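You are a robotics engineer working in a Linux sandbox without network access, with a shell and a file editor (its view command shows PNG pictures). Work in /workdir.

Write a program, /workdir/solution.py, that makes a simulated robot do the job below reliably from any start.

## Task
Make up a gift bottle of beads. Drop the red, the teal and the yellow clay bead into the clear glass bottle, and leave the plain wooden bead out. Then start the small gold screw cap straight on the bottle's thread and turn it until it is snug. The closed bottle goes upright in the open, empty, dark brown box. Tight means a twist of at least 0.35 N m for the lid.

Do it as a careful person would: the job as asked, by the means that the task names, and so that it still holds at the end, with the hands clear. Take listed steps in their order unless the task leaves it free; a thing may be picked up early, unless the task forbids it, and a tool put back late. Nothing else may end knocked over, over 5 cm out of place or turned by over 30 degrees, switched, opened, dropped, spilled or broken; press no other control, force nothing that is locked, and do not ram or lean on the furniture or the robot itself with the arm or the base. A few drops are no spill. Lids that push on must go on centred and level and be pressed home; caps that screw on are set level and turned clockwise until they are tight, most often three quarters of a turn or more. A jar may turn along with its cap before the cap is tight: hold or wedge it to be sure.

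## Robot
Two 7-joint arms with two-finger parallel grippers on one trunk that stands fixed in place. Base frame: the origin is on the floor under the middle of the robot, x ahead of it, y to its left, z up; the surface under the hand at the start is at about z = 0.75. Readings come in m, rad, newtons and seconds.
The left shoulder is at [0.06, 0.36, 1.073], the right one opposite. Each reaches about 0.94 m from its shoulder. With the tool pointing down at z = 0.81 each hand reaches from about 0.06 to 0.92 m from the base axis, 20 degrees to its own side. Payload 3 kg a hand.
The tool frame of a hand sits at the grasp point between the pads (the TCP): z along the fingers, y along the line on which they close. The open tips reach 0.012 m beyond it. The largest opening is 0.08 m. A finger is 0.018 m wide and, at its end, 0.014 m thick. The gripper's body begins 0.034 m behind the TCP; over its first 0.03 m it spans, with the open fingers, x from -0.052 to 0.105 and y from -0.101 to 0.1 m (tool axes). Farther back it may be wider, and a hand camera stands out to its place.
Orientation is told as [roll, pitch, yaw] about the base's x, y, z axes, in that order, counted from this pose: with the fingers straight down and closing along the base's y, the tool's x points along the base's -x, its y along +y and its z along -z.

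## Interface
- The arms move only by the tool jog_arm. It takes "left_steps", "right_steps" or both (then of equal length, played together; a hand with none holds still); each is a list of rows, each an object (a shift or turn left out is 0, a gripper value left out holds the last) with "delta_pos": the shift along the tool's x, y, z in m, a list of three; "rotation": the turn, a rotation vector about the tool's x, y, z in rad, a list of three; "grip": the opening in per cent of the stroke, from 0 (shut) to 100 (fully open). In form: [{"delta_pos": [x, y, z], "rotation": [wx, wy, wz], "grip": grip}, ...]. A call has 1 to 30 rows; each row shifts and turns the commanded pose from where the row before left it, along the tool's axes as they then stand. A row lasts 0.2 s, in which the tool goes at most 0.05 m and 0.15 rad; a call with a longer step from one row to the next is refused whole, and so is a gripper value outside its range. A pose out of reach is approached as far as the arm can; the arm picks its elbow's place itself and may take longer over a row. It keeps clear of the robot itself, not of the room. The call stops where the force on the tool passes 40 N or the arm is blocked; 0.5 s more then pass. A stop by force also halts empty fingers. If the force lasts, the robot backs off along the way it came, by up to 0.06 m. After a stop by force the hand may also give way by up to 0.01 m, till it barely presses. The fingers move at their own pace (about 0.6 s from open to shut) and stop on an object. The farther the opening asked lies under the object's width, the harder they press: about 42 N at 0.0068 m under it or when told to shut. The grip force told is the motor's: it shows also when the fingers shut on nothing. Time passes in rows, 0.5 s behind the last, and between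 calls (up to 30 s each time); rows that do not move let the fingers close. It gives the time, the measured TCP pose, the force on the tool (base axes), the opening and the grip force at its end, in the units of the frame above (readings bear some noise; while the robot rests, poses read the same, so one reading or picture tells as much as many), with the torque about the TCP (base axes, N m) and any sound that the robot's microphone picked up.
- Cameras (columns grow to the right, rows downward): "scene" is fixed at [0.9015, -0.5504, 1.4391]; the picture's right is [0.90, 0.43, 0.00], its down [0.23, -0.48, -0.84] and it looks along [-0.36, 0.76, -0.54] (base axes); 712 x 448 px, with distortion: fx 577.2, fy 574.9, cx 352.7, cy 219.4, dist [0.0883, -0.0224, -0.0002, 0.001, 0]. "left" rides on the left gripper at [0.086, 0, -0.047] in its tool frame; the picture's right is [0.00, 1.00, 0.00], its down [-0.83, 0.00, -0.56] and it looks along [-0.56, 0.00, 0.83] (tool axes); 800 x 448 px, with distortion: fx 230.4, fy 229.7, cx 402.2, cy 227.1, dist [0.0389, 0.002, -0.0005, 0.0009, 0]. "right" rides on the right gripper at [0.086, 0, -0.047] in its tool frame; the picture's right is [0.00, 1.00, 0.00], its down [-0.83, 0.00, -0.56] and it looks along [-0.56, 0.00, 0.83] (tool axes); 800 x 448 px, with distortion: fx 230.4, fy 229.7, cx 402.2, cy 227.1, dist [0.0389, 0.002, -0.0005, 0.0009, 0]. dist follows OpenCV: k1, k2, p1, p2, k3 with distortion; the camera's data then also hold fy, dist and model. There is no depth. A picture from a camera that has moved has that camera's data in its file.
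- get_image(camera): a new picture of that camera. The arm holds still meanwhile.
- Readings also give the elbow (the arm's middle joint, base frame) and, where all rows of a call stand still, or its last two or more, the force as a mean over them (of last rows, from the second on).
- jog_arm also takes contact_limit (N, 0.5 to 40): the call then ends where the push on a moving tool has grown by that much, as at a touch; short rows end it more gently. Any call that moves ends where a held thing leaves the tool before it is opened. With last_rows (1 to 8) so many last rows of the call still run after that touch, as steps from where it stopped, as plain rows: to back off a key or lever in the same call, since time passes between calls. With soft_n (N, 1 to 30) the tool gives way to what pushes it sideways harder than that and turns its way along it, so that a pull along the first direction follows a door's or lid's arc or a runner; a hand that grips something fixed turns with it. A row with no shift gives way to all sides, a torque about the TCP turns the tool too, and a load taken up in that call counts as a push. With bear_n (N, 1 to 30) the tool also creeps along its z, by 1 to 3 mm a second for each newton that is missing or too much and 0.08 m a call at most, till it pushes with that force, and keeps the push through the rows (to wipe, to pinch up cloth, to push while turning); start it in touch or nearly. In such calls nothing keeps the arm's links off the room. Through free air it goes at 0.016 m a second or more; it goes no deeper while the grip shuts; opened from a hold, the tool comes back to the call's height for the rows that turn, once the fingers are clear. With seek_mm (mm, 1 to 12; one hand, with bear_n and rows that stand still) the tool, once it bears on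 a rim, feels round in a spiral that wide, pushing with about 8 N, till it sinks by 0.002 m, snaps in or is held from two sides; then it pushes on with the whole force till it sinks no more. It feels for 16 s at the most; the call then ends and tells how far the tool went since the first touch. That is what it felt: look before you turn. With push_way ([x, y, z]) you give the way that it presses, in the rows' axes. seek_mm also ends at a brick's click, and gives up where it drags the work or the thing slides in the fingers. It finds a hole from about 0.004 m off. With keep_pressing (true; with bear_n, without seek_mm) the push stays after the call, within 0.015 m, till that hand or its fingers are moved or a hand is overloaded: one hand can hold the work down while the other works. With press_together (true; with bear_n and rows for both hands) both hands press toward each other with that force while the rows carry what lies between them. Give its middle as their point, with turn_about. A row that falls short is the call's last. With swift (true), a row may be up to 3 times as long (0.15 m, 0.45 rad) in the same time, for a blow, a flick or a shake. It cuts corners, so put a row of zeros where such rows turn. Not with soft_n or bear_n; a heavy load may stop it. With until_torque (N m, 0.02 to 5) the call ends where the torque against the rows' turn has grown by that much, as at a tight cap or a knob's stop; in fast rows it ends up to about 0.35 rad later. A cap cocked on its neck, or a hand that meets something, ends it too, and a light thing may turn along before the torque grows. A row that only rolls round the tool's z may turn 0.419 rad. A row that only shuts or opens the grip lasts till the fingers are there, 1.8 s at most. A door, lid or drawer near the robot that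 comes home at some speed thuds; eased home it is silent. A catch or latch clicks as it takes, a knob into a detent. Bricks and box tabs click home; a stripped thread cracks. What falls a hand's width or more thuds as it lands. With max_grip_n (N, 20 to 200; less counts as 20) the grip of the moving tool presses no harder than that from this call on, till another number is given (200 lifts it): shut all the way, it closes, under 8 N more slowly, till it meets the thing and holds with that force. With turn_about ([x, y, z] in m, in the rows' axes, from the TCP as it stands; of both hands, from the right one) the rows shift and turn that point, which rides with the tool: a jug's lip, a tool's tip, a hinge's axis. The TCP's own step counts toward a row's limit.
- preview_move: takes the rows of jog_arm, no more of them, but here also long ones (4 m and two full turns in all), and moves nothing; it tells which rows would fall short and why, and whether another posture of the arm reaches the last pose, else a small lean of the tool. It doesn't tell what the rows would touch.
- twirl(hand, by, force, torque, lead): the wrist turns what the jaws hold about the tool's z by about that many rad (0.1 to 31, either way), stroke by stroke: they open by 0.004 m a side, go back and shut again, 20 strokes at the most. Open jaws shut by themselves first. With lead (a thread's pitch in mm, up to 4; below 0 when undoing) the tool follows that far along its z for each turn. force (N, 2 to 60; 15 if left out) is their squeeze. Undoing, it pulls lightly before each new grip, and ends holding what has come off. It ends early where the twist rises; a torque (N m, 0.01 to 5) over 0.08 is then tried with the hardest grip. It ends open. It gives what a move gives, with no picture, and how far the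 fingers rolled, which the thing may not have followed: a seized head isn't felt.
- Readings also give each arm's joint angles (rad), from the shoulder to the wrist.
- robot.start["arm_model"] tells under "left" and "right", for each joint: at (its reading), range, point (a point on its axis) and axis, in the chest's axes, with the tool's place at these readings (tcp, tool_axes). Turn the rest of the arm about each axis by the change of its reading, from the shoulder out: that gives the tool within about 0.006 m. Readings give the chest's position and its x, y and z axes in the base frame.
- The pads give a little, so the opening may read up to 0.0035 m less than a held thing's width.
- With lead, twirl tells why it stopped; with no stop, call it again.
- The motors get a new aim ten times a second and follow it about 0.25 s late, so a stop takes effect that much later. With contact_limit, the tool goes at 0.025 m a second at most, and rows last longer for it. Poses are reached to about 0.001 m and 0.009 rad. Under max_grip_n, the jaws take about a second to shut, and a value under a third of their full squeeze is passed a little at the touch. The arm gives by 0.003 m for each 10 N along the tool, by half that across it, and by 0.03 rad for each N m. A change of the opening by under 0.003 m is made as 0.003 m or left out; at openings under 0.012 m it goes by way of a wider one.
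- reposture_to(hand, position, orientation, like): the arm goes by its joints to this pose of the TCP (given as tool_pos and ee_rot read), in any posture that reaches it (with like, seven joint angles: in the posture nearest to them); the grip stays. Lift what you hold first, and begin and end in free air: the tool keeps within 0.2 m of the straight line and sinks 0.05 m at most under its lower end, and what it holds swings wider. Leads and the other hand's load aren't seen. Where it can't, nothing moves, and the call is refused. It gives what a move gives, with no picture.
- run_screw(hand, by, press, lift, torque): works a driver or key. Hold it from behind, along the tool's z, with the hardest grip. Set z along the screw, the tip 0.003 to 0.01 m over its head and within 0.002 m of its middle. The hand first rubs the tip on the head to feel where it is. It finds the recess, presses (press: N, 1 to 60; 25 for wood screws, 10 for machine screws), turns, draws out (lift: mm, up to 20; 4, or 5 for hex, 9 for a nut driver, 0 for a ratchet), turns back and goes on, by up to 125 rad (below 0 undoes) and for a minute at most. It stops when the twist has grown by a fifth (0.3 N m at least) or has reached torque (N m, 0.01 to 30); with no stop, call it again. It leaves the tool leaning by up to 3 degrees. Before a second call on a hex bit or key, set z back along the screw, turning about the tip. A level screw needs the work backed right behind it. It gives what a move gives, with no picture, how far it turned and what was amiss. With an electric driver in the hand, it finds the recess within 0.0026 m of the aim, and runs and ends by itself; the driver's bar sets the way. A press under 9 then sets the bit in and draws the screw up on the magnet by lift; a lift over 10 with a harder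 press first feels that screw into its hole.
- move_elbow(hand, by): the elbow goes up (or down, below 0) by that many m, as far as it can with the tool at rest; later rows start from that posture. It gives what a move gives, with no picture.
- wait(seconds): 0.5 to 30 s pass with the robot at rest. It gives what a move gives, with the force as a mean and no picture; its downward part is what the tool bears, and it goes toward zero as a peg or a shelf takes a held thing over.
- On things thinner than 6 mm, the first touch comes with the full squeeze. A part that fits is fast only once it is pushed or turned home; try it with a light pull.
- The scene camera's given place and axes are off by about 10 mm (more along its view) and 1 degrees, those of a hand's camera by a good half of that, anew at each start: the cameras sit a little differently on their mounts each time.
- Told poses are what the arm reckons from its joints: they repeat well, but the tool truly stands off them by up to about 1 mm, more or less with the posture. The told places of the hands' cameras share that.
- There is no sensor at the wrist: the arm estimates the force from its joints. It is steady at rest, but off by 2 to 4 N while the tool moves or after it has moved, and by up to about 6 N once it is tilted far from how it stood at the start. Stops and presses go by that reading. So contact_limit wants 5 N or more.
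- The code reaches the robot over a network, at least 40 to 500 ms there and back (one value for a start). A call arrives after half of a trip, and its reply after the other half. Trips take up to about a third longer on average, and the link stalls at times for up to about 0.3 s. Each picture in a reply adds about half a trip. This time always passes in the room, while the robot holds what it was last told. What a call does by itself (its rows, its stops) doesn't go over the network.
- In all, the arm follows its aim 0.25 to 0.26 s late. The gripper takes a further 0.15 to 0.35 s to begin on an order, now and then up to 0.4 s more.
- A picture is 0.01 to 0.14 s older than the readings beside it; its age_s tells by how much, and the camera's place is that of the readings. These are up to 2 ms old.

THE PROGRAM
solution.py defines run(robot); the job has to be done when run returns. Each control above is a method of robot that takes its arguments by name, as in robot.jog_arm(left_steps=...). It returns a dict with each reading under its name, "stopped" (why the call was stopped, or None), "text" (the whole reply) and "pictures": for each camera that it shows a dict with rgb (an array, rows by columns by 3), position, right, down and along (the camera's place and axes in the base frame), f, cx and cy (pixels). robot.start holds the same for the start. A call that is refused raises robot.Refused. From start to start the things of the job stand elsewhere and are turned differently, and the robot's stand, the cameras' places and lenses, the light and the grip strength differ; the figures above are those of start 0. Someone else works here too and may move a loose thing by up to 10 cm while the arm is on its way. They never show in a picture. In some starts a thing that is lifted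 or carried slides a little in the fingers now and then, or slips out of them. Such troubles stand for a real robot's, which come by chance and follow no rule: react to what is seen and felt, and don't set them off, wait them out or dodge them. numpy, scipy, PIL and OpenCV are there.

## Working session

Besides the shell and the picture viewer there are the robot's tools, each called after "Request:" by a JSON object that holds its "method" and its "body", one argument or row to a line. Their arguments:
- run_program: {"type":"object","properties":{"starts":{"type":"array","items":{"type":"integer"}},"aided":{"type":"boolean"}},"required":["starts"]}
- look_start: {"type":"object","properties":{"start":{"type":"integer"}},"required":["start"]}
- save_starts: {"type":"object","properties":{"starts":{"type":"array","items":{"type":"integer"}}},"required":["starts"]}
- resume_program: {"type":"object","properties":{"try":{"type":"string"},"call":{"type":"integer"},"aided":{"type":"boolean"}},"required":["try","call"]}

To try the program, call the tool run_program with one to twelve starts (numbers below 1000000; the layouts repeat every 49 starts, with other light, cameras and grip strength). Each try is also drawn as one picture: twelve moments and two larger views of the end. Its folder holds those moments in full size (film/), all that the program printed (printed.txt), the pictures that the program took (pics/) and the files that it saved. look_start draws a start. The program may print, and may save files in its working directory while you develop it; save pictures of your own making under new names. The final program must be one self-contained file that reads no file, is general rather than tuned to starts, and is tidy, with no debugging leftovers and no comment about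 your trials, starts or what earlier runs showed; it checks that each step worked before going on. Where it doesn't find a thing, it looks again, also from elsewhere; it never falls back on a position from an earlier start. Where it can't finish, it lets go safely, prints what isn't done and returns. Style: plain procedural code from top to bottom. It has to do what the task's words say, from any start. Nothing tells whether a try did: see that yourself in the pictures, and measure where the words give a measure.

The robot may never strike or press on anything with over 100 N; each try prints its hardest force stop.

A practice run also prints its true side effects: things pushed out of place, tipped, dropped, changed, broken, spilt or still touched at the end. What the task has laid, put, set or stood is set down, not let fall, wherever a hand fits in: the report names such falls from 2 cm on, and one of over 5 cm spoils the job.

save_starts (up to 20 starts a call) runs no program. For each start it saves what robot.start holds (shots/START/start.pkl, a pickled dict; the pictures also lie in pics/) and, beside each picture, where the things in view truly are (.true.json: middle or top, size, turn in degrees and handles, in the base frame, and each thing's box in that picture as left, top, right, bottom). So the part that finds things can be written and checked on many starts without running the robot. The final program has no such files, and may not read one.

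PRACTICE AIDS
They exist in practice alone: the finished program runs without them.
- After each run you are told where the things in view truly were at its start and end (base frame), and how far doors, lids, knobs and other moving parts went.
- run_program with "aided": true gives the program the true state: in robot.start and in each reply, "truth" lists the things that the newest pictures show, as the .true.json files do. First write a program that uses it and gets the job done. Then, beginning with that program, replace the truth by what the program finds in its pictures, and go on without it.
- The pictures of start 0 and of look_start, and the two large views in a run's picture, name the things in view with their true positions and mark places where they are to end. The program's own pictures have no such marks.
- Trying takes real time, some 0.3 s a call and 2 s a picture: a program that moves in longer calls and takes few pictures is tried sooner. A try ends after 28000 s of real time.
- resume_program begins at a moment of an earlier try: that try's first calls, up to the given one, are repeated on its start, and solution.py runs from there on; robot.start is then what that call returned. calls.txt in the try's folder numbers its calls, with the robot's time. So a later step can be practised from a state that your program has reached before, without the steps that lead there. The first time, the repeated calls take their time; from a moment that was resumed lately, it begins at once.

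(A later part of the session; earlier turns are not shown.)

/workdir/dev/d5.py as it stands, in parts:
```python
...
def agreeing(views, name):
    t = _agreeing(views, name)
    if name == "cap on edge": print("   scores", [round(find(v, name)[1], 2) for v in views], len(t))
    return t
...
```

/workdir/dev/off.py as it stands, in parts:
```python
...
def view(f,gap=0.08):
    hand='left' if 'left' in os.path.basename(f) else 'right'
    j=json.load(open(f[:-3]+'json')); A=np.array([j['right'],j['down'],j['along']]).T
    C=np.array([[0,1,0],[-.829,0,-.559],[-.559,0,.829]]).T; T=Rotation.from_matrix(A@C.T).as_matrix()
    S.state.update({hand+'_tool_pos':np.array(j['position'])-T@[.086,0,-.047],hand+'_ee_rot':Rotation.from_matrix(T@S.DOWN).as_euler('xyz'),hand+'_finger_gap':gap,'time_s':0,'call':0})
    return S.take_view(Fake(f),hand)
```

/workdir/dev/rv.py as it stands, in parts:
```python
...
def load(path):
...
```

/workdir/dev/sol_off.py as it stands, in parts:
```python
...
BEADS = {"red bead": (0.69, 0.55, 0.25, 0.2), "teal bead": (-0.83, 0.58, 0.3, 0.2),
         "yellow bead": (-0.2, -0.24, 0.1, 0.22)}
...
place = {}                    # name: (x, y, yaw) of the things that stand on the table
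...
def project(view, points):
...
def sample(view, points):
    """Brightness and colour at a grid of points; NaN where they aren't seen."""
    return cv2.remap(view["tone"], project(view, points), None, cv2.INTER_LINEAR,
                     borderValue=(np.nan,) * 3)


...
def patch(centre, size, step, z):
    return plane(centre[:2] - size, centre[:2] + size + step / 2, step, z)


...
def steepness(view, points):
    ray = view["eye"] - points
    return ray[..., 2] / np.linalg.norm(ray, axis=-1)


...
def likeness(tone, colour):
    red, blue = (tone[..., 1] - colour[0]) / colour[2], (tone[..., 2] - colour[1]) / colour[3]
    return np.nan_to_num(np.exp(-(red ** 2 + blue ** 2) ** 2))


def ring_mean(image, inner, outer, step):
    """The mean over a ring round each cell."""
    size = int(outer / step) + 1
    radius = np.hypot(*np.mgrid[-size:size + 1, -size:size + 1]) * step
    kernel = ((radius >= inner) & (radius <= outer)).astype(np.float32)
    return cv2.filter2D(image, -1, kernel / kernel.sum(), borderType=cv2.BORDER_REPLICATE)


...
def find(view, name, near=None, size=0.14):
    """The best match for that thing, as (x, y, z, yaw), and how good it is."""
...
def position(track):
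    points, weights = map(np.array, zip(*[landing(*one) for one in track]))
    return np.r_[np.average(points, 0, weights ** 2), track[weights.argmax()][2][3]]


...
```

```bash
cd /workdir && sed -n 760,1330p dev/src.py
```

```text
# ---------------------------------------------------------------- handling

def look_from(robot, hand, goal, name):
    """Looks for a thing from above its place, then from higher up and from the sides."""
    for ahead, up in ((0, 0), (0, 0.08), (-0.08, 0.08), (0.06, 0.08)):
        above = at_height(goal, HOVER + up) + np.r_[ahead * heading(goal[3]), 0, 0, 0]
        if up == 0 or in_reach(hand, above):
            travel(robot, hand, above)
            if spot(take_view(robot, hand), name):
                return True
    return False


def still_there(robot, hand, name):
    """A last look at a thing from where the hand stands."""
    before = place[name]
    seen = spot(take_view(robot, hand), name)
    return seen and np.linalg.norm(place[name][:2] - before[:2]) < 0.006


def come_over(robot, hand, goal, name):
    """Brings an empty hand over a thing; tells whether the thing is where it was thought to be."""
    park(robot, other(hand))
    open_to(robot, hand, GRASP.get(name, (0, 0.08))[1])
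    before = place[name]
    if not look_from(robot, hand, goal, name):
        recover(robot, name)
        return False
    return np.linalg.norm(place[name][:2] - before[:2]) < 0.008


def grasp(robot, hand, goal, name):
    """Comes down on a thing and grips it; where that fails, opens and goes up again."""
    if reach(robot, hand, at_height(goal, HOVER)) and feel(robot, hand, goal) < 0.004:
        shut(robot, hand, GRASP[name][3])
        note("grasp", name, hand, goal, "gap", state[hand + "_finger_gap"], "F", state[hand + "_grasp_force"])  #D
        if holds(hand, name):
            held[hand] = (name, goal)
            return True
    note("GRASP FAILED", name, pose(hand), state["stopped"])  #D
    release(robot, hand, GRASP[name][1])
    return False


def release(robot, hand, gap):
    open_to(robot, hand, gap)
    here = pose(hand)
    move(robot, hand, at_height(here, max(here[2], HOVER)), pace=0.02)


def rock(robot, hand):
    """Tilts the hand to either side while it presses down."""
    rows = [{"rotation": [0.025 * way, 0, 0]} for way in (0, 1, -1, -1, 1) for _ in range(4)]
    jog(robot, hand, rows, bear_n=15, push_way=(-measured_axes(hand)[2]).tolist())


def let_go(robot, hand, name):
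    """Leaves a thing standing; one that has caught on a finger and rises with it is rocked free."""
    here = pose(hand)
    for attempt in range(TRIES):
        open_to(robot, hand, GRASP[name][2] + 0.013)
        if attempt:
            rock(robot, hand)
        for _ in range(3):
            if reach(robot, hand, at_height(here, here[2] + 0.026), pace=0.01):
                break
        shut(robot, hand, 20)
        if not holds(hand, name):
            release(robot, hand, GRASP[name][1])
            return
        note("CLINGS", name, pose(hand), state[hand + "_finger_gap"])  #D
        feel(robot, hand, at_height(here, here[2] - 0.002), limit=12)
    raise RuntimeError(f"the {name} is caught on a finger")


def set_down(robot, hand, goal, name):
    """Lowers what the hand holds till it stands, and lets go."""
    if hand in held:
        feel(robot, hand, at_height(goal, goal[2] - 0.003), limit=6)
        note("set down", goal, pose(hand), state["stopped"])  #D
        let_go(robot, hand, name)
    else:
        release(robot, hand, GRASP[name][1])


def put_back(robot, hand):
    """Returns what a hand still holds to where it was taken, and leaves the hand open and clear."""
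    if hand not in held:
        release(robot, hand, max(state[hand + "_finger_gap"], 0.052))
        return
    name, taken = held[hand]
    height = HOVER if taken[2] < RIM - 0.05 else max(pose(hand)[2], taken[2] + HIGH_LIFT)
    move(robot, hand, at_height(pose(hand), height), pace=0.015)
    reach(robot, hand, at_height(taken, height), pace=0.015)
    set_down(robot, hand, taken, name)


def leave_bottle(robot, hand):
    """Opens a hand if it lies level, draws it back and sets it upright again."""
    here = pose(hand)
    if here[4] < -1:
        open_to(robot, hand, 0.08)
        back = here + np.r_[0.035 * heading(here[3]), 0.003, 0, 0]
        move(robot, hand, back, pace=0.01)
        move(robot, hand, at_height(back + np.r_[0.06 * heading(here[3]), 0, 0, 0], 1.0), pace=0.03)
        park(robot, hand)


def make_room(robot, name):
    """Moves the bottle or the cap to where both can be worked on, if it doesn't stand there."""
    for _ in range(TRIES):
        xy = better_spot(name)
        if xy is None:
            return
        hand, goal = plan_grasp(name)
        if not come_over(robot, hand, goal, name):
            continue
        goal[:2] = place[name][:2]
        there = np.r_[xy, goal[2:]]
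        lift = goal[2] + (LOW_LIFT if way_is_free(name, xy) else HIGH_LIFT)
        note("shift", name, "to", xy, "lift", lift - goal[2])  #D
        if not grasp(robot, hand, goal, name):
            continue
        if move(robot, hand, at_height(goal, lift), pace=0.01):
            reach(robot, hand, at_height(there, lift), pace=0.015)
        there[:2] = place[name][:2] = pose(hand)[:2]
        set_down(robot, hand, there, name)
        come_over(robot, hand, there, name)


# ---------------------------------------------------------------- mishaps

def take_upset(robot, hand, goal, name):
    park(robot, other(hand))
    open_to(robot, hand, GRASP[name][1])
    return travel(robot, hand, at_height(goal, HOVER)) and grasp(robot, hand, goal, name)


def tip_over(robot, form):
    """Takes a thing that lies on its round side, and tips the hand to set it on a flat one."""
    name = "bottle" if form == "fallen bottle" else "cap"
    turns, shifts = ((0, 2, -2), [0]) if name == "bottle" else (range(-2, 3), (0, 0.005, -0.005))
    middle, yaw, z = place[form][:2], place[form][2], TABLE + GRASP[form][0]
    choices = [(hand, np.r_[middle + shift * heading(yaw), z, yaw + turn * np.pi, 0])
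               for hand in SIDE for turn in turns for shift in shifts]
    choices = [(grasp_cost(*choice, form), choice) for choice in choices if in_reach(*choice)]
    if not choices:
        raise RuntimeError(f"the {name} has rolled out of reach")
    hand, goal = cheapest(choices)
    if not take_upset(robot, hand, goal, form):
        return
    del place[form]
    xy = cheapest([(cost + spot_cost(name, xy) + 5 * plan_hold(hand, xy, [])[0], xy)
                   for xy, cost in free_spots(name, SIDE)])
    goal = plan_hold(hand, xy, [])[1]
    if name == "cap":                     # past its tipping point, it falls flat by itself
        goal[[2, 4]] = TABLE + 0.02, -0.7
    note("stand at", goal)  #D
    if (travel(robot, hand, np.r_[xy, HOVER, goal[3] / 4, 0], pace=0.02)
            and reach(robot, hand, at_height(goal, HOVER))
            and reach(robot, hand, at_height(goal, 0.84))):
        feel(robot, hand, goal, limit=6)
        note("stood", pose(hand), state["stopped"])  #D
    open_to(robot, hand, 0.08)
    leave_bottle(robot, hand)


def roll(robot, hand, angle):
    return jog(robot, hand, [{"rotation": [0, 0, angle / 6]}] * 6)


def slide(robot, hand, length):
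    return jog(robot, hand, [{"delta_pos": [0, 0, length / 8]}] * 8, contact_limit=10)


def face_other(robot, hand, back):
    """Lays a hand level over the middle of the table, so that it points at the other one."""
    quarter = SIDE[hand] * np.pi / 2
    goal = np.array([table["edge"] + 0.14, back * SIDE[hand], 1.02, quarter, -np.pi / 2])
    aside = np.r_[goal[0], 0.2 * SIDE[hand], goal[2:]]
    return (travel(robot, hand, np.r_[aside[:3], quarter / 4, 0], pace=0.03)
            and reach(robot, hand, aside) and reach(robot, hand, goal))


def hand_over(robot, giver, taker):
    """The taker grips the cap from the other side, with its fingers across the giver's."""
    roll(robot, taker, SIDE[taker] * np.pi / 2)
    note("facing", state["left_tool_pos"], state["right_tool_pos"], state["left_joint angles"], state["right_joint angles"])  #D
    if giver in held and slide(robot, taker, 0.06):
        shut(robot, taker)
    note("handed", state["left_tool_pos"], state["right_tool_pos"], state[taker + "_finger_gap"], state[taker + "_ft_force"], state["stopped"])  #D
    if holds(taker, "cap"):
        held[taker] = ("cap", plan_grasp("cap", [taker])[1])
    open_to(robot, giver if taker in held else taker, 0.06)
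    slide(robot, giver, -0.06)
    roll(robot, taker, -SIDE[taker] * np.pi / 2)


def turn_over(robot):
    """Passes an upturned cap from one hand to the other, which sets it down right way up."""
    giver, goal = plan_grasp("upturned cap")
    taker = other(giver)
    if not take_upset(robot, giver, goal, "upturned cap"):
        return
    del place["upturned cap"]
    xy = cheapest([(cost + spot_cost("cap", xy), xy) for xy, cost in free_spots("cap", SIDE)])
    place["cap"] = np.r_[xy, 0]
    open_to(robot, taker, 0.06)
    if face_other(robot, giver, 0) and giver in held and face_other(robot, taker, 0.075):
        hand_over(robot, giver, taker)
    for hand in SIDE:
        park(robot, hand)
    for hand in list(held):
        reach(robot, hand, np.r_[held[hand][1][:2], HOVER, pose(hand)[3] / 4, 0])
        put_back(robot, hand)


def recover(robot, name):
    """Finds a thing that isn't where it was, and sets it right if it has fallen over."""
    for attempt in range(TRIES):
        form = search(robot, name)
        if form == name:
            break
        if form == "upturned cap":
            turn_over(robot)
        else:
            tip_over(robot, form)
        place.pop(form, None)
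    else:
        raise RuntimeError(f"the {name} couldn't be set upright")
    if attempt and name == "bottle":
        for bead in BEADS:
            if bead not in place and not is_inside(robot, bead):
                search(robot, bead)


# ---------------------------------------------------------------- the beads

def shows_inside(view, name):
    """Whether the bead's colour, paled by the glass, shows at the foot of the bottle."""
    grid = patch(place["bottle"], 0.034, 0.001, TABLE + 0.014)
    _, red, blue = cv2.split(np.nan_to_num(sample(view, grid)))
    tint = red + 0.3 * blue               # about 0 for bare glass and its highlights
    like = {"red bead": tint > 0.13, "teal bead": (tint < -0.15) & (blue > 0.35),
            "yellow bead": (tint < -0.08) & (blue < 0.3)}[name]
    within = distance_to("bottle", grid) < -0.006
    share = ring_mean(like.astype(np.float32), 0, 0.006, 0.001)[within].max()
    note("inside", name, "%.2f" % share)  #D
    return share > 0.4


def drop_in(robot, hand, name):
    """Carries a gripped bead over the bottle's mouth and lets it go; tells whether it got there."""
    taken = held[hand][1]
    offset = tool_axes(*taken[3:]).T @ [0, 0, TABLE + 0.008 - taken[2]]
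    for _ in range(4):
        goal = min(poses_over(hand, place["bottle"], RIM + 0.015), default=None,
                   key=lambda goal: 10 * abs(goal[4]) + abs(goal[3]))
        if goal is None:
            return False
        travel(robot, hand, at_height(goal, HOVER), pace=0.03)
        if hand not in held or not look_from(robot, hand, goal, "bottle"):
            return False
        if np.linalg.norm(place["bottle"][:2] - goal[:2]) < 0.008:
            goal[:2] = place["bottle"][:2] - (tool_axes(*goal[3:]) @ offset)[:2]
            if (reach(robot, hand, at_height(goal, HOVER)) and feel(robot, hand, goal) < 0.003
                    and hand in held and still_there(robot, hand, "bottle")):
                release(robot, hand, GRASP[name][1])
                return True
    return False


def is_inside(robot, name):
    """Looks into the bottle from up to three sides."""
    hand = min(SIDE, key=lambda hand: np.linalg.norm(pose(hand)[:2] - place["bottle"][:2]))
    for yaw in (0, 1, -1):
        goal = min(poses_over(hand, place["bottle"], HOVER), default=None,
                   key=lambda goal: abs(goal[3] - yaw))
        if goal is not None and travel(robot, hand, goal):
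            view = take_view(robot, hand)
            if spot(view, "bottle") and shows_inside(view, name):
                return True
    return False


def add_bead(robot, name):
    for _ in range(TRIES):
        make_room(robot, "bottle")
        hand, goal = plan_grasp(name)
        seen = come_over(robot, hand, goal, name)
        if distance_to("bottle", place[name]) > 0:
            goal[:2] = place[name][:2]
            if not seen or not grasp(robot, hand, goal, name):
                continue
            if not drop_in(robot, hand, name):
                put_back(robot, hand)
                come_over(robot, *plan_grasp("bottle"), "bottle")
        if is_inside(robot, name):
            del place[name]
            return
    raise RuntimeError(f"the {name} didn't get into the bottle")


def fill_bottle(robot):
    """Adds each bead that lies on the table."""
    for name in list(BEADS) * 2:
        if name in place:
            add_bead(robot, name)


# ---------------------------------------------------------------- the cap

def hold_bottle(robot):
    """Takes the bottle's body in the right hand, from the side, so that it can't turn."""
    goal = plan_hold("right", place["bottle"][:2])[1]
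    back = goal + np.r_[0.03 * heading(goal[3]), 0, 0, 0]
    open_to(robot, "right", 0.08)
    move(robot, "right", at_height(pose("right"), 1.0))
    if not (reach(robot, "right", at_height(back, 0.97))
            and reach(robot, "right", at_height(back, 0.86))
            and still_there(robot, "right", "bottle")
            and feel(robot, "right", back) < 0.004 and feel(robot, "right", goal) < 0.004):
        note("HOLD FAILED", pose("right"), goal, state["stopped"])  #D
        return False
    shut(robot, "right")
    note("hold", goal, pose("right"), state["right_finger_gap"], state["right_grasp_force"])  #D
    return abs(state["right_finger_gap"] - 0.065) < 0.004


def take_cap(robot):
    """Centres the cap with a first grip, then takes it with a second one across that."""
    poses = poses_over("left", place["cap"], TABLE + GRASP["cap"][0])
    upright = [goal for goal in poses if goal[4] == 0]
    pairs = list(zip(upright, upright[16:]))          # a quarter turn apart
    if not pairs:
        return False
    second, first = min(pairs, key=lambda pair: sum(grasp_cost("left", one, "cap") for one in pair))
    if not come_over(robot, "left", first, "cap"):
        return False
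    first[:2] = second[:2] = place["cap"][:2]
    if not grasp(robot, "left", first, "cap"):
        return False
    second[:2] = pose("left")[:2]
    release(robot, "left", GRASP["cap"][1])
    return grasp(robot, "left", second, "cap")


def turn_cap(robot):
    """Turns three quarters clockwise, pressing lightly; tells whether the twist rose on the way."""
    for _ in range(2):
        last_yaw["left"] = pose("left")[3] - 1.2
        if not jog(robot, "left", [{"rotation": [0, 0, 0.1]}] * 24, bear_n=8, until_torque=0.25):
            note("turn", pose("left"), state["left_ft_force"], twist(), state["left_finger_gap"], state["stopped"])  #D
            return True
    return False


def twist():
    """The twist on the cap as the hands feel it; the resting hand feels it better."""
    return 0.3 * state["left_ft_torque"][2] - 0.7 * state["right_ft_torque"][2]


def regrip(robot, goal):
    open_to(robot, "left", 0.052)
    move(robot, "left", at_height(pose("left"), goal[2] + 0.004))
    reach(robot, "left", at_height(goal, goal[2] + 0.004))
    reach(robot, "left", goal)
    shut(robot, "left")


def tighten(robot):
    """Turns in small steps up to the twist aimed at and lets go; tells whether the cap is tight."""
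    before, twists, most = twist(), [0, 0], 0
    for step in range(24):
        jog(robot, "left", [{"rotation": [0, 0, 0.04]}, {}, {}])
        twists.append(twist() - before)
        most = max(most, np.mean(twists[-3:]))
        if most > TWIST or (step > 6 and np.mean(twists[-3:]) < 0.1):
            break
    loaded = twist()
    open_to(robot, "left", 0.052)
    note("tighten", np.round(twists[2:], 2), "shed %.2f" % (loaded - twist()), pose("left")[2])  #D
    return (most + loaded - twist()) / 2 > TIGHT


def set_cap_on(robot):
    """Lowers the held cap till it sinks over the neck; tells the pose for turning it, or None."""
    xy = place["bottle"][:2]
    above = np.r_[xy, HOVER, pose("right")[3] + 1.9, 0]
    travel(robot, "left", above, pace=0.03)
    if "left" not in held or not look_from(robot, "left", above, "bottle"):
        return None
    goal = np.r_[place["bottle"][:2], RIM + 0.0035, bearing("left", xy) + 1.6, 0]
    if not reach(robot, "left", at_height(goal, HOVER)):
        return None
    feel(robot, "left", goal, limit=6)
    note("touch", pose("left"), state["stopped"], state["left_finger_gap"])  #D
    if "left" not in held:
        return None
    touch = pose("left")[2]
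    if touch > RIM + 0.0115:
        jog(robot, "left", [{}] * 3, bear_n=10, seek_mm=4)
        note("seek", pose("left"), (pose("left")[2] - touch) * 1e3, state["stopped"], state["left_ft_force"])  #D
        if pose("left")[2] > max(touch - 0.004, RIM + 0.0115):
            return None
    goal[:2] = (goal[:2] + pose("left")[:2]) / 2
    return goal


def unscrew(robot, goal):
    regrip(robot, goal - [0, 0, 0, 2, 0])
    last_yaw["left"] = pose("left")[3]
    state.update(robot.twirl(hand="left", by=-8, force=40, torque=1, lead=-4))
    note("unscrewed", pose("left"), state["left_finger_gap"], state["stopped"], state["text"][-100:])  #D


def screw_on(robot):
    """Turns the cap tight on the held bottle; if tight too soon, it is cocked and comes off."""
    goal = set_cap_on(robot)
    if goal is None or "left" not in held:
        return False
    gripped, turned = held["left"], 0
    for _ in range(6):
        risen = turn_cap(robot)
        turned += goal[3] - pose("left")[3]
        regrip(robot, goal)
        if risen and tighten(robot):
            note("turned", turned)  #D
            if turned > LEAST_TURN:
                return True
            break
        if risen:
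            turned += goal[3] - pose("left")[3]
            regrip(robot, goal)
    unscrew(robot, goal)
    if holds("left", "cap"):
        held["left"] = gripped
    return False


def close_bottle(robot):
    for _ in range(TRIES):
        fill_bottle(robot)
        make_room(robot, "bottle")
        make_room(robot, "cap")
        hand, goal = plan_grasp("bottle", ["right"])
        seen = come_over(robot, hand, goal, "bottle")
        if not seen or place.keys() & BEADS or not take_cap(robot):
            continue
        taken = held["left"][1]
        travel(robot, "left", at_height(taken, HOVER), pace=0.03)
        x, y = place["bottle"][:2]
        aside = np.array([max(x, table["edge"] + 0.17), y + 0.2, HOVER, 0, 0])
        travel(robot, "left", aside, pace=0.03)
        closed = "left" in held and hold_bottle(robot) and screw_on(robot)
        put_back(robot, "left")
        travel(robot, "left", aside)
        leave_bottle(robot, "right")
        if closed:
            del place["cap"]
            place["closed bottle"] = place.pop("bottle")
            return
    raise RuntimeError("the cap didn't go on tight")


# ---------------------------------------------------------------- the box

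def box_offset(view, xy, foot):
    """How far the box's middle lies from under a bottle at xy, by the rim that shows round it."""
    blank_bottle(view, xy[:2], foot)
    found, score = fit_outline(view, box_match, np.r_[xy[:2], TABLE + 0.029], place["box"][2],
                               [(0.02, 0.0005, 0, 1, 0.003)])
    note("box under", (found[:2] - xy[:2]) * 1e3, score)  #D
    return np.linalg.norm(found[:2] - xy[:2]) if score > 0.25 else np.inf


def lower_into_box(robot, hand, there):
    """Lowers the bottle; where its foot meets the rim, tries a little to either side."""
    lift = there[2] + HIGH_LIFT
    for shift in (0, 0.003, -0.003, 0.006, -0.006):
        goal = there + np.r_[shift * heading(place["box"][2] + np.pi / 2), 0, 0, 0]
        if not (move(robot, hand, at_height(pose(hand), lift), pace=0.01)
                and reach(robot, hand, at_height(goal, lift), pace=0.02) and hand in held):
            return False
        if not shift and box_offset(take_view(robot, hand), goal, TABLE + HIGH_LIFT) > 0.007:
            return False
        feel(robot, hand, at_height(goal, there[2] - 0.002), limit=6)
        note("box down", shift, pose(hand) - goal, state["stopped"])  #D
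        if pose(hand)[2] < there[2] + 0.014:
            let_go(robot, hand, "closed bottle")
            return True
    return False


def is_boxed(robot, hand, there):
    """Whether the cap shows at its full height over the middle of the box."""
    name = "closed bottle"
    return (look_from(robot, hand, np.r_[place[name][:2], there[2:]], name)
            and distance_to("box", place[name]) == 0
            and box_offset(take_view(robot, hand), place[name], TABLE) < 0.018)


def plan_boxing(name):
    """A hand and its pose over the box, with the fingers closing across the box's width."""
    choices = [(5 * abs(goal[4]) + 0.1 * abs(goal[3]) + abs(np.sin(goal[3] - place["box"][2]))
                + 2 * distance_from(hand, goal), (hand, goal))
               for hand in SIDE
               for goal in poses_over(hand, place["box"], TABLE + GRASP[name][0], CAP_LEAN)
               if goal[4] > 0 and in_reach(hand, np.r_[place[name][:2], goal[2:]])]
    if not choices:
        raise RuntimeError("the box is out of reach")
    return cheapest(choices)


def box_bottle(robot):
    name = "closed bottle"
    for _ in range(TRIES):
        hand, there = plan_boxing(name)
        goal = np.r_[place[name][:2], there[2:]]
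        if not come_over(robot, hand, there, "box") or not come_over(robot, hand, goal, name):
            continue
        there[:2], goal[:2] = place["box"][:2], place[name][:2]
        if not grasp(robot, hand, goal, name):
            continue
        if lower_into_box(robot, hand, there):
            place[name][:2] = pose(hand)[:2]
        else:
            put_back(robot, hand)
        if is_boxed(robot, hand, there):
            return
    raise RuntimeError("the bottle didn't get into the box")


# ---------------------------------------------------------------- the job

def clear_hands(robot):
    """Sets down what is held and parks the hands; one that steadies the bottle lets go last."""
    for hand in sorted(SIDE, key=lambda hand: -pose(hand)[4]):
        if hand in held or pose(hand)[4] > -1:
            put_back(robot, hand)
        leave_bottle(robot, hand)
        park(robot, hand)


def run(robot):
    warnings.filterwarnings("ignore", "All-NaN slice")
    robot = Recorder(robot)  #D
    state.update(robot.start)
    undone = ["beads into the bottle", "cap on tight", "bottle into the box"]
    try:
        survey(robot)
        for name in ("box", "cap", *BEADS, "bottle"):
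            if name not in place:
                recover(robot, name)
        fill_bottle(robot)
        undone.pop(0)
        close_bottle(robot)
        undone.pop(0)
        box_bottle(robot)
        print("done")
    except (RuntimeError, robot.Refused) as trouble:
        print(f"stopped, because {trouble}; not done: {', '.join(undone)}")
    finally:  #D
        pickle.dump(LOG, open("log.pkl", "wb"))  #D
        pickle.dump(robot.replies, open("replies.pkl", "wb"))  #D
    clear_hands(robot)
```

```bash
cd /workdir && cat dev/off.py dev/t15.py dev/t17.py dev/t13.py; ls runs | tail -70; ls runs/063*608* runs/063*608*/pics
```

```text
# offline views from a run's pictures
import sys,json,glob,os,numpy as np,importlib.util,cv2,warnings
from scipy.spatial.transform import Rotation
warnings.filterwarnings('ignore')
sp=importlib.util.spec_from_file_location('S',os.environ.get('SOL','/workdir/solution.py'));S=importlib.util.module_from_spec(sp);sp.loader.exec_module(S)
class Fake:
    def __init__(s,f): s.f=f
    def get_image(s,camera):
        j=json.load(open(s.f[:-3]+'json')); j['rgb']=cv2.imread(s.f)[...,::-1]
        return {'pictures':{camera:j}}
def view(f,gap=0.08):
    hand='left' if 'left' in os.path.basename(f) else 'right'
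    j=json.load(open(f[:-3]+'json')); A=np.array([j['right'],j['down'],j['along']]).T
    C=np.array([[0,1,0],[-.829,0,-.559],[-.559,0,.829]]).T; T=Rotation.from_matrix(A@C.T).as_matrix()
    S.state.update({hand+'_tool_pos':np.array(j['position'])-T@[.086,0,-.047],hand+'_ee_rot':Rotation.from_matrix(T@S.DOWN).as_euler('xyz'),hand+'_finger_gap':gap,'time_s':0,'call':0})
    return S.take_view(Fake(f),hand)
import sys,time; sys.path.insert(0,'dev')
from off import *
from multiprocessing import Pool
def one(run):
    S.place.clear()
    F=sorted(glob.glob(run+'/pics/*.png'))[3:13]
    V=[view(f) for f in F]
    tr={n:S.agreeing(V,n) for n in("bottle","cap","box",*S.BEADS)}
    S.place.update({n:S.position(t) for n,t in tr.items() if t}); S.map_table(V)
    r=sorted([(round(s,2),p[:2].round(2).tolist()) for p,s in [S.find(view(f),'cap on edge') for f in F]])[-2:]
    return r[-1][0],run[9:],r,S.place['cap'][:2].round(2).tolist(),S.place['bottle'][:2].round(2).tolist()
with Pool(4) as P: R=P.map(one,sorted(glob.glob('runs/05[6-9]*')))
for r in sorted(R)[-8:]: print(r[1:])
print(np.median([r[0] for r in R]))
import sys,time; sys.path.insert(0,'dev')
from off import *
from multiprocessing import Pool
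from collections import Counter
cv2.setNumThreads(1)
def one(run):
    S.place.clear()
    F=sorted(glob.glob(run+'/pics/*.png'))[3:13]
    V=[view(f) for f in F]
    tr={n:S.agreeing(V,n) for n in("bottle","cap","box",*S.BEADS)}
    S.place.update({n:S.position(t) for n,t in tr.items() if t}); S.map_table(V)
    V=[view(f) for f in F]
    return [len(S.agreeing(V,n)) for n in("bottle","fallen bottle","cap","upturned cap","cap on edge")]
with Pool(4) as P: R=np.array(P.map(one,sorted(glob.glob('runs/05[6-9]*'))))
for k,n in enumerate(("bottle","fallen bottle","cap","upturned cap","cap on edge")): print(n,sorted(Counter(R[:,k].tolist()).items()))
print('least margins',(R[:,0]-R[:,1]).min(),(R[:,2]-R[:,3:].max(1)).min())
# sequence of pictures of a final run: time, hand, camera place
import sys,glob,json,os
for run in sys.argv[1:]:
    T={int(l.split()[0]):float(l.split()[1]) for l in open(run+'/calls.txt') if l[0].isdigit()}
    kinds=[l.split()[3] for l in open(run+'/calls.txt') if l[0].isdigit()]
    out=[]
    G=[int(l.split()[0]) for l in open(run+'/calls.txt') if l[0].isdigit() and 'get_image' in l]
    for n,f in zip(G,sorted(glob.glob(run+'/pics/*.json'))[3:]):
        pass; j=json.load(open(f)); p=j['position']
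        out.append('%ds#%d/%s(%.2f,%.2f,%.2f)'%(T.get(n,-1),n,os.path.basename(f)[:5],*p))
    print(run[5:],len(out),'pics','twirl' if 'twirl' in kinds else '')
    if len(sys.argv)<=3: print(' '.join(out[10:]))
055_start239
055_start240
055_start241
056_start250
056_start251
056_start252
056_start253
056_start254
056_start255
056_start256
056_start257
056_start258
056_start259
056_start260
056_start261
057_start311
057_start312
057_start313
057_start314
057_start315
057_start316
057_start317
057_start318
057_start319
057_start320
057_start321
057_start322
058_start372
058_start373
058_start374
058_start375
058_start376
058_start377
058_start378
058_start379
058_start380
058_start381
058_start382
058_start383
059_start433
059_start434
059_start435
059_start436
059_start437
059_start438
059_start439
059_start440
059_start441
059_start442
059_start443
059_start444
060_start500
060_start501
060_start502
060_start503
061_start501
061_start503
062_start433
063_start531
063_start543
063_start554
063_start576
063_start585
063_start597
063_start608
063_start619
063_start623
063_start634
063_start641
063_start652
runs/063_start608:
calls.txt
film
film.png
pics
printed.txt
solution.py

runs/063_start608/pics:
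000_left.json
000_left.png
000_right.json
000_right.png
000_scene.json
000_scene.png
007_left.json
007_left.png
011_left.json
011_left.png
014_left.json
014_left.png
017_left.json
017_left.png
021_left.json
021_left.png
028_right.json
028_right.png
032_right.json
032_right.png
034_right.json
034_right.png
039_right.json
039_right.png
041_right.json
041_right.png
047_left.json
047_left.png
051_left.json
051_left.png
053_left.json
053_left.png
058_left.json
058_left.png
062_left.json
062_left.png
069_right.json
069_right.png
074_right.json
074_right.png
076_right.json
076_right.png
081_right.json
081_right.png
084_right.json
084_right.png
090_right.json
090_right.png
107_right.json
107_right.png
116_left.json
116_left.png
127_left.json
127_left.png
131_left.json
131_left.png
136_left.json
136_left.png
145_right.json
145_right.png
151_right.json
151_right.png
153_right.json
153_right.png
158_right.json
158_right.png
160_right.json
160_right.png
164_right.json
164_right.png
168_right.json
168_right.png
175_left.json
175_left.png
177_left.json
177_left.png
179_left.json
179_left.png
183_left.json
183_left.png
187_left.json
187_left.png
196_right.json
196_right.png
198_right.json
198_right.png
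200_right.json
200_right.png
202_right.json
202_right.png
204_right.json
204_right.png
210_left.json
210_left.png
214_left.json
214_left.png
218_left.json
218_left.png
221_left.json
221_left.png
224_left.json
224_left.png
229_right.json
229_right.png
232_right.json
232_right.png
237_right.json
237_right.png
241_right.json
241_right.png
243_right.json
243_right.png
```

```bash
cd /workdir && cat > dev/t18.py <<'E'
# yellow bead crops + tones over all survey runs
import sys; sys.path.insert(0,'dev')
from off import *
import pickle
from multiprocessing import Pool
cv2.setNumThreads(1)
def one(run):
    S.place.clear()
    F=sorted(glob.glob(run+'/pics/*.png'))[3:13]
    V=[view(f) for f in F]
    out={}
    for n in S.BEADS:
        t=S.agreeing(V,n)
        if '608' in run and n=='yellow bead': p=np.array([0.756,-0.144,0])
        elif t: p=S.position(t)
        else: print(run,n,'none'); continue
        rows=[]
        for f,v in zip(F,V):
            fd,s=S.find(v,n,p,0.012)
            c=np.r_[fd[:2] if s>0.3 else p[:2],0.758]
            if S.steepness(v,c)<0.5: continue
            g=S.patch(c,0.025,0.001,0.758)
            t_=S.sample(v,g)
            if np.isnan(t_).mean()>0.02: continue
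            raw=cv2.remap(np.ascontiguousarray(v['lens']['rgb']),S.project(v,g),None,cv2.INTER_LINEAR)
            rows.append((os.path.basename(f),s,t_,raw))
        out[n]=rows
    return run,out
runs=sorted(glob.glob('runs/05[6-9]*')+glob.glob('runs/063*')+glob.glob('runs/039*')+glob.glob('runs/043*'))
with Pool(2) as P: R=dict(P.map(one,runs))
pickle.dump(R,open('dev/beads.pkl','wb'))
E
time python dev/t18.py; python dev/t13.py runs/063_start634
```

```text
063_start634 40 pics 
63s#36/044_r(0.63,-0.23,0.98) 86s#50/062_r(0.57,-0.12,0.98) 99s#56/070_l(0.66,0.14,0.98) 116s#62/078_l(0.57,-0.10,0.98) 118s#64/080_l(0.57,-0.10,0.94) 124s#69/086_l(0.57,-0.10,0.98) 137s#75/094_r(0.74,-0.33,0.98) 159s#87/108_r(0.57,-0.10,0.98) 163s#90/111_r(0.57,-0.10,0.94) 167s#94/116_r(0.57,-0.10,0.98) 171s#97/119_r(0.74,-0.07,0.95) 194s#109/134_r(0.57,-0.10,0.98) 198s#112/137_r(0.57,-0.10,0.94) 202s#116/141_r(0.57,-0.10,0.98) 208s#121/147_r(0.58,-0.13,0.98) 220s#129/156_l(0.64,0.09,0.98) 269s#151/181_r(0.63,-0.17,0.95) 280s#157/188_l(0.57,-0.10,0.98) 354s#185/219_r(0.58,-0.13,0.98) 365s#192/227_l(0.64,0.09,0.98) 375s#198/233_r(0.58,-0.13,0.98) 384s#203/239_l(0.65,0.09,0.98) 434s#226/264_r(0.63,-0.17,0.95) 446s#233/272_l(0.57,-0.10,0.98) 534s#279/321_l(0.63,0.28,0.95) 541s#284/326_l(0.68,-0.01,0.95) 545s#288/330_l(0.68,-0.01,1.03) 562s#298/341_l(0.63,0.28,0.94) 576s#307/350_l(0.63,0.28,0.95) 577s#308/351_l(0.63,0.28,0.95)
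real	2m33.035s
user	4m7.106s
sys	0m34.936s
```

View /workdir/runs/063_start608/pics/028_right.png

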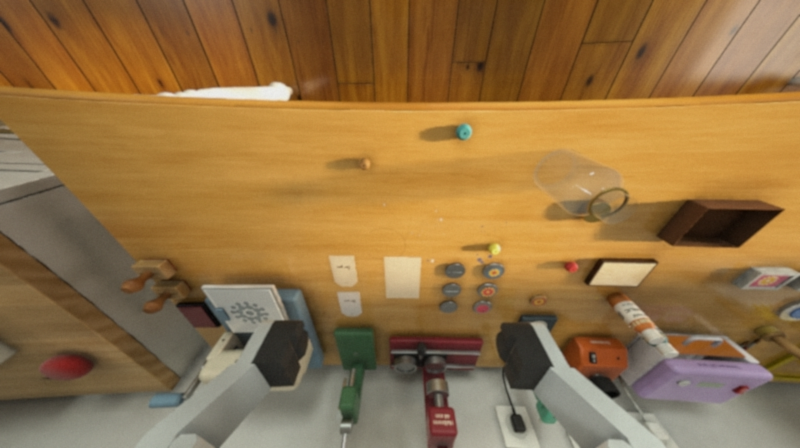

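```bash
cd /workdir && cat > dev/t19.py <<'E'
import pickle,numpy as np,cv2
R=pickle.load(open('dev/beads.pkl','rb'))
yy,xx=np.mgrid[-25:26,-25:26]; r=np.hypot(xx,yy)
for n in ('yellow bead','red bead','teal bead'):
    L=[]
    for run,o in R.items():
        rows=o.get(n,[])
        if not rows: continue
        s=np.array([x[1] for x in rows])
        T=np.array([np.nanmedian(x[2][r<6],0) for x in rows]); raw=np.array([np.median(x[3][r<6],0) for x in rows]); bg=np.array([np.median(x[3][r>20],0) for x in rows])
        L.append((np.median(s),run[5:],len(s),(s>0.7).sum(),np.median(T,0).round(2),np.median(raw,0),np.median(bg,0),rows))
    L.sort(key=lambda x:x[0])
    print(n)
    for l in L[:12]+L[len(L)//2:len(L)//2+2]: print(' %.2f'%l[0],*l[1:7])
    if n=='yellow bead':
        im=np.vstack([np.hstack([cv2.resize(l[7][k%len(l[7])][3][...,::-1],(102,102)) for k in range(8)]) for l in L[:8]+L[40:42]])
        cv2.imwrite('dev/v434.png',im)
E
python dev/t19.py
```

```text
yellow bead
 0.24 063_start608 9 1 [ 0.37 -0.28  0.22] [238. 232. 141.] [232. 171.  79.]
 0.73 056_start253 4 2 [ 0.4  -0.2  -0.18] [235.  220.   90.5] [194.5 148.5  70.5]
 0.79 058_start376 9 7 [ 0.39 -0.23 -0.14] [254. 248. 111.] [196. 148.  75.]
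 0.80 043_start79 9 7 [ 0.42 -0.21 -0.17] [220. 208.  91.] [184. 143.  73.]
 0.84 058_start381 6 6 [ 0.45 -0.19 -0.2 ] [244.5 238.  109. ] [206.5 160.5  82.5]
 0.85 056_start257 4 3 [ 0.53 -0.2  -0.23] [208.5 194.   81. ] [148. 111.  56.]
 0.87 059_start435 9 9 [ 0.41 -0.21 -0.18] [245. 221.  90.] [197. 150.  72.]
 0.90 039_start35 7 7 [ 0.47 -0.22 -0.22] [188. 182.  75.] [147. 117.  58.]
 0.90 039_start34 9 9 [ 0.43 -0.21 -0.2 ] [236. 222.  91.] [197. 151.  72.]
 0.92 056_start258 6 6 [ 0.45 -0.2  -0.21] [198.  203.   89.5] [162.5 133.   69.5]
 0.94 058_start382 7 7 [ 0.45 -0.21 -0.2 ] [240. 215.  88.] [187. 137.  65.]
 0.94 059_start437 6 6 [ 0.42 -0.2  -0.21] [219.5 202.5  83.5] [175.5 128.   63.5]
 0.98 039_start30 8 8 [ 0.4  -0.2  -0.25] [228.5 215.5  92.5] [184.5 143.5  77.5]
 0.98 043_start85 7 6 [ 0.3  -0.18 -0.27] [182. 173.  72.] [169. 132.  70.]
red bead
 0.88 063_start608 10 9 [-0.73  0.68  0.57] [212.5  75.   64.5] [188.   134.75  64.5 ]
 0.96 039_start32 9 9 [-0.59  0.69  0.55] [189.  69.  65.] [173. 130.  67.]
 0.96 039_start35 4 4 [-0.59  0.65  0.58] [159.5  59.5  59. ] [149.5 113.5  59. ]
 0.96 059_start439 9 8 [-0.73  0.72  0.55] [163.  57.  54.] [146. 110.  59.]
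 0.96 058_start379 8 8 [-0.55  0.67  0.59] [152.   57.   59.5] [148. 115.  63.]
 0.96 056_start256 4 4 [-0.61  0.68  0.58] [183.5  65.   60.5] [179.  132.5  64.5]
 0.96 058_start378 5 5 [-0.75  0.7   0.56] [136.  47.  43.] [128.  92.  45.]
 0.96 063_start576 8 8 [-0.95  0.73  0.54] [116.5  38.5  35.5] [115.5  84.5  43.5]
 0.96 063_start623 4 4 [-0.89  0.74  0.54] [145.5  51.   48.5] [140.5 104.5  56. ]
 0.97 058_start372 5 5 [-0.64  0.72  0.57] [175.  64.  66.] [157. 123.  71.]
 0.97 039_start34 9 9 [-0.6   0.68  0.58] [206.  75.  70.] [196. 147.  73.]
 0.97 058_start380 8 8 [-0.93  0.74  0.55] [139.   49.   45.5] [133.   99.5  53. ]
 0.98 059_start438 9 9 [-0.89  0.73  0.55] [146.  49.  45.] [136.  97.  48.]
 0.98 043_start45 8 8 [-0.67  0.72  0.56] [181.5  64.5  64. ] [181.5 139.   73. ]
teal bead
 0.74 057_start319 7 4 [-0.08 -0.61  0.57] [ 87. 129. 129.] [146. 126.  79.]
 0.91 059_start443 5 5 [ 0.24 -0.76  0.52] [ 75. 128. 128.] [168. 120.  60.]
 0.96 063_start634 7 5 [-0.09 -0.8   0.57] [ 88. 146. 144.] [205. 159.  93.]
 0.97 039_start32 6 6 [-0.01 -0.82  0.58] [ 70.5 130.5 127. ] [164.  123.5  67. ]
 0.97 058_start372 9 9 [ 0.03 -0.87  0.59] [ 63. 130. 137.] [155. 122.  66.]
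 0.98 063_start608 4 4 [ 0.13 -0.78  0.61] [112.5 187.  169. ] [229. 170.  78.]
 0.98 056_start252 7 6 [ 0.07 -0.85  0.59] [ 71. 125. 120.] [148. 115.  58.]
 0.98 056_start256 7 7 [ 0.13 -0.85  0.61] [ 74. 138. 131.] [171. 128.  61.]
 0.98 063_start652 8 8 [-0.   -0.84  0.58] [ 75.  144.5 142. ] [170.5 135.5  71. ]
 0.98 056_start251 9 9 [ 0.06 -0.86  0.59] [ 66. 137. 144.] [160. 130.  70.]
 0.98 057_start320 6 6 [ 0.05 -0.87  0.6 ] [ 68.  131.  131.5] [152.5 115.5  59. ]
 0.98 056_start259 4 4 [ 0.   -0.85  0.6 ] [ 76.5 139.5 137. ] [196.  144.   74.5]
 0.99 056_start254 9 9 [ 0.1  -0.84  0.59] [ 80. 160. 169.] [168. 139.  77.]
 0.99 058_start375 6 6 [-0.03 -0.81  0.6 ] [ 65. 116. 114.] [139.5 101.5  55. ]
```

View /workdir/dev/v434.png

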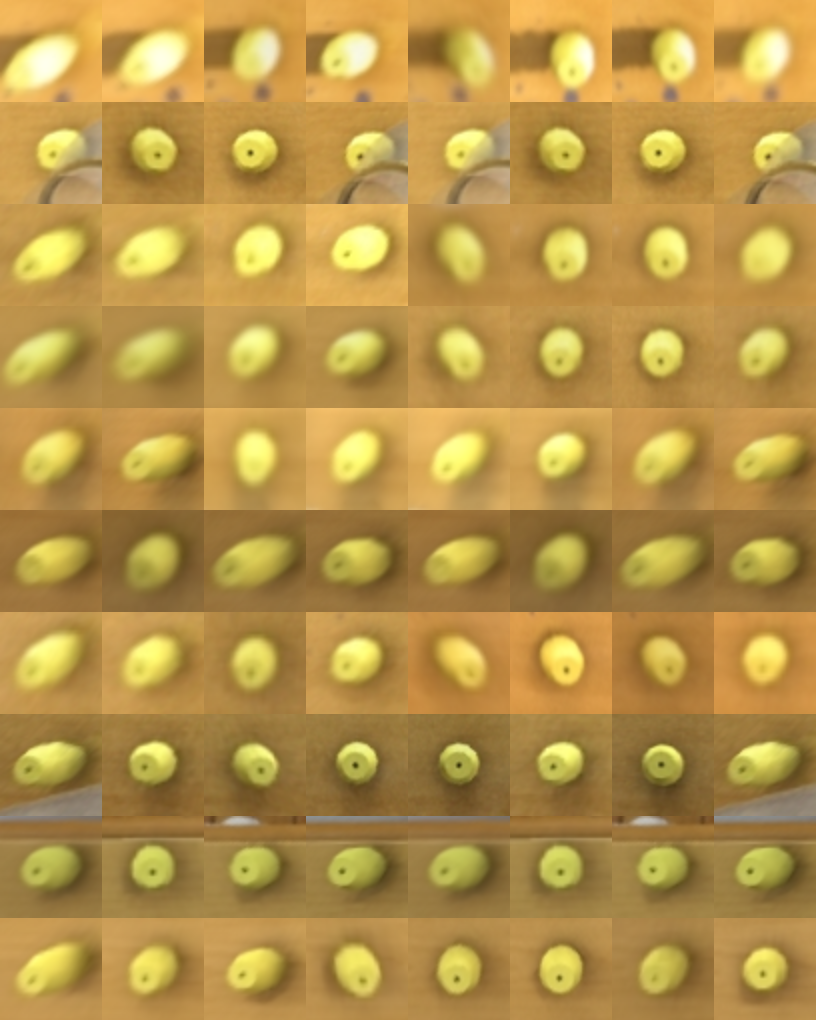

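```bash
cd /workdir && cat > dev/t20.py <<'E'
import sys; sys.path.insert(0,'dev')
from off import *
import pickle
R=pickle.load(open('dev/beads.pkl','rb'))
def sc(tone,colour,mode):
    like=S.likeness(tone,colour)
    if mode:
        b,r,share,rad=mode
        glare=(tone[...,0]>b)&(tone[...,1]<r)
        like=np.maximum(like,glare*np.minimum(S.ring_mean(like,0,rad,0.001)/share,1)).astype('f4')
    s=S.ring_mean(like,0,0.008,0.001)-2*S.ring_mean(like,0.017,0.022,0.001)
    return s[20:31,20:31].max()
for mode in (None,(0.25,-0.15,0.15,0.012),(0.15,-0.15,0.15,0.012),(0.1,-0.15,0.1,0.012),(0.1,-0.12,0.1,0.014),(0.0,-0.15,0.1,0.012)):
    print(mode)
    for n in S.BEADS:
        A={run:[sc(x[2],S.BEADS[n],mode) for x in o.get(n,[])] for run,o in R.items()}
        al=np.concatenate(list(A.values()))
        print('  ',n,'%.3f'%(al>0.7).mean(),np.percentile(al,[2,10,50]).round(2),np.round(A['runs/063_start608'],2))
for x in R['runs/063_start608']['yellow bead'][:9:2]:
    print(x[0]); 
    for k in range(3): print(x[2][25,12:40:2,k].round(2))
E
python dev/t20.py
```

```text
None
   red bead 0.991 [0.9  0.96 0.98] [0.69 0.82 0.74 0.9  0.85 0.93 0.98 0.95 0.87 0.94]
   teal bead 0.979 [0.62 0.97 0.99] [0.97 0.99 0.98 0.98]
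   yellow bead 0.960 [0.24 0.88 0.97] [0.02 0.03 0.24 0.03 0.74 0.51 0.55 0.24 0.34]
(0.25, -0.15, 0.15, 0.012)
   red bead 0.991 [0.9  0.96 0.98] [0.69 0.82 0.74 0.9  0.85 0.93 0.98 0.95 0.87 0.94]
   teal bead 0.979 [0.62 0.97 0.99] [1.   0.99 1.   1.  ]
   yellow bead 0.980 [0.7  0.95 0.99] [0.07 0.12 0.7  0.19 0.99 0.98 0.99 0.66 0.87]
(0.15, -0.15, 0.15, 0.012)
   red bead 0.991 [0.9  0.96 0.98] [0.69 0.82 0.74 0.9  0.85 0.93 0.98 0.95 0.87 0.94]
   teal bead 0.977 [0.58 0.97 0.99] [1. 1. 1. 1.]
   yellow bead 0.976 [0.68 0.95 0.99] [0.08 0.13 0.72 0.2  1.   0.98 0.99 0.68 0.9 ]
(0.1, -0.15, 0.1, 0.012)
   red bead 0.991 [0.9  0.96 0.98] [0.69 0.82 0.74 0.9  0.85 0.93 0.98 0.95 0.87 0.94]
   teal bead 0.977 [0.56 0.96 0.99] [1. 1. 1. 1.]
   yellow bead 0.976 [0.67 0.94 0.99] [0.11 0.17 0.9  0.28 1.   0.99 1.   0.88 0.96]
(0.1, -0.12, 0.1, 0.014)
   red bead 0.991 [0.9  0.96 0.98] [0.69 0.82 0.74 0.9  0.85 0.93 0.98 0.95 0.87 0.94]
   teal bead 0.975 [0.52 0.96 0.99] [1. 1. 1. 1.]
   yellow bead 0.973 [0.54 0.94 1.  ] [0.11 0.16 0.9  0.27 1.   1.   1.   0.84 0.98]
(0.0, -0.15, 0.1, 0.012)
   red bead 0.991 [0.9  0.96 0.98] [0.69 0.82 0.74 0.9  0.85 0.93 0.98 0.95 0.87 0.94]
   teal bead 0.977 [0.58 0.96 1.  ] [1. 1. 1. 1.]
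   yellow bead 0.976 [0.67 0.94 1.  ] [0.11 0.18 0.91 0.28 1.   0.99 1.   0.89 0.97]
007_left.png
[0.25 0.34 0.36 0.37 0.37 0.37 0.37 0.37 0.37 0.37 0.36 0.35 0.28 0.11]
[-0.23 -0.27 -0.28 -0.29 -0.29 -0.29 -0.29 -0.29 -0.29 -0.29 -0.28 -0.27
 -0.21 -0.11]
[0.09 0.19 0.3  0.39 0.47 0.51 0.53 0.53 0.5  0.44 0.37 0.3  0.2  0.02]
017_left.png
[-0.38 -0.12  0.19  0.3   0.34  0.38  0.4   0.4   0.41  0.41  0.41  0.39
  0.29  0.06]
[-0.04 -0.14 -0.22 -0.25 -0.26 -0.27 -0.28 -0.29 -0.29 -0.29 -0.29 -0.26
 -0.2  -0.09]
[-0.21 -0.15 -0.04 -0.04 -0.02  0.09  0.22  0.35  0.47  0.55  0.58  0.55
  0.45  0.22]
028_right.png
[-0.47 -0.49 -0.41 -0.25 -0.07  0.06  0.14  0.21  0.25  0.31  0.37  0.42
  0.43  0.39]
[ 0.02  0.01 -0.04 -0.1  -0.15 -0.18 -0.2  -0.22 -0.23 -0.24 -0.26 -0.27
 -0.26 -0.23]
[-0.1  -0.14 -0.18 -0.21 -0.2  -0.19 -0.2  -0.19 -0.17 -0.08  0.05  0.2
  0.33  0.4 ]
034_right.png
[-0.5  -0.51 -0.56 -0.51 -0.13  0.09  0.17  0.24  0.3   0.35  0.37  0.38
  0.39  0.37]
[ 0.02  0.02  0.02 -0.03 -0.14 -0.2  -0.22 -0.23 -0.25 -0.26 -0.28 -0.28
 -0.29 -0.27]
[ 0.   -0.03 -0.06 -0.25 -0.18 -0.19 -0.22 -0.17 -0.09  0.09  0.28  0.46
  0.56  0.58]
041_right.png
[-0.4  -0.43 -0.48 -0.45 -0.26  0.01  0.18  0.29  0.35  0.38  0.4   0.41
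  0.42  0.42]
[-0.    0.01  0.01 -0.01 -0.09 -0.17 -0.21 -0.24 -0.26 -0.27 -0.28 -0.28
 -0.29 -0.28]
[ 0.01  0.01 -0.02 -0.11 -0.16 -0.12 -0.12 -0.07  0.01  0.08  0.19  0.33
  0.46  0.54]
```

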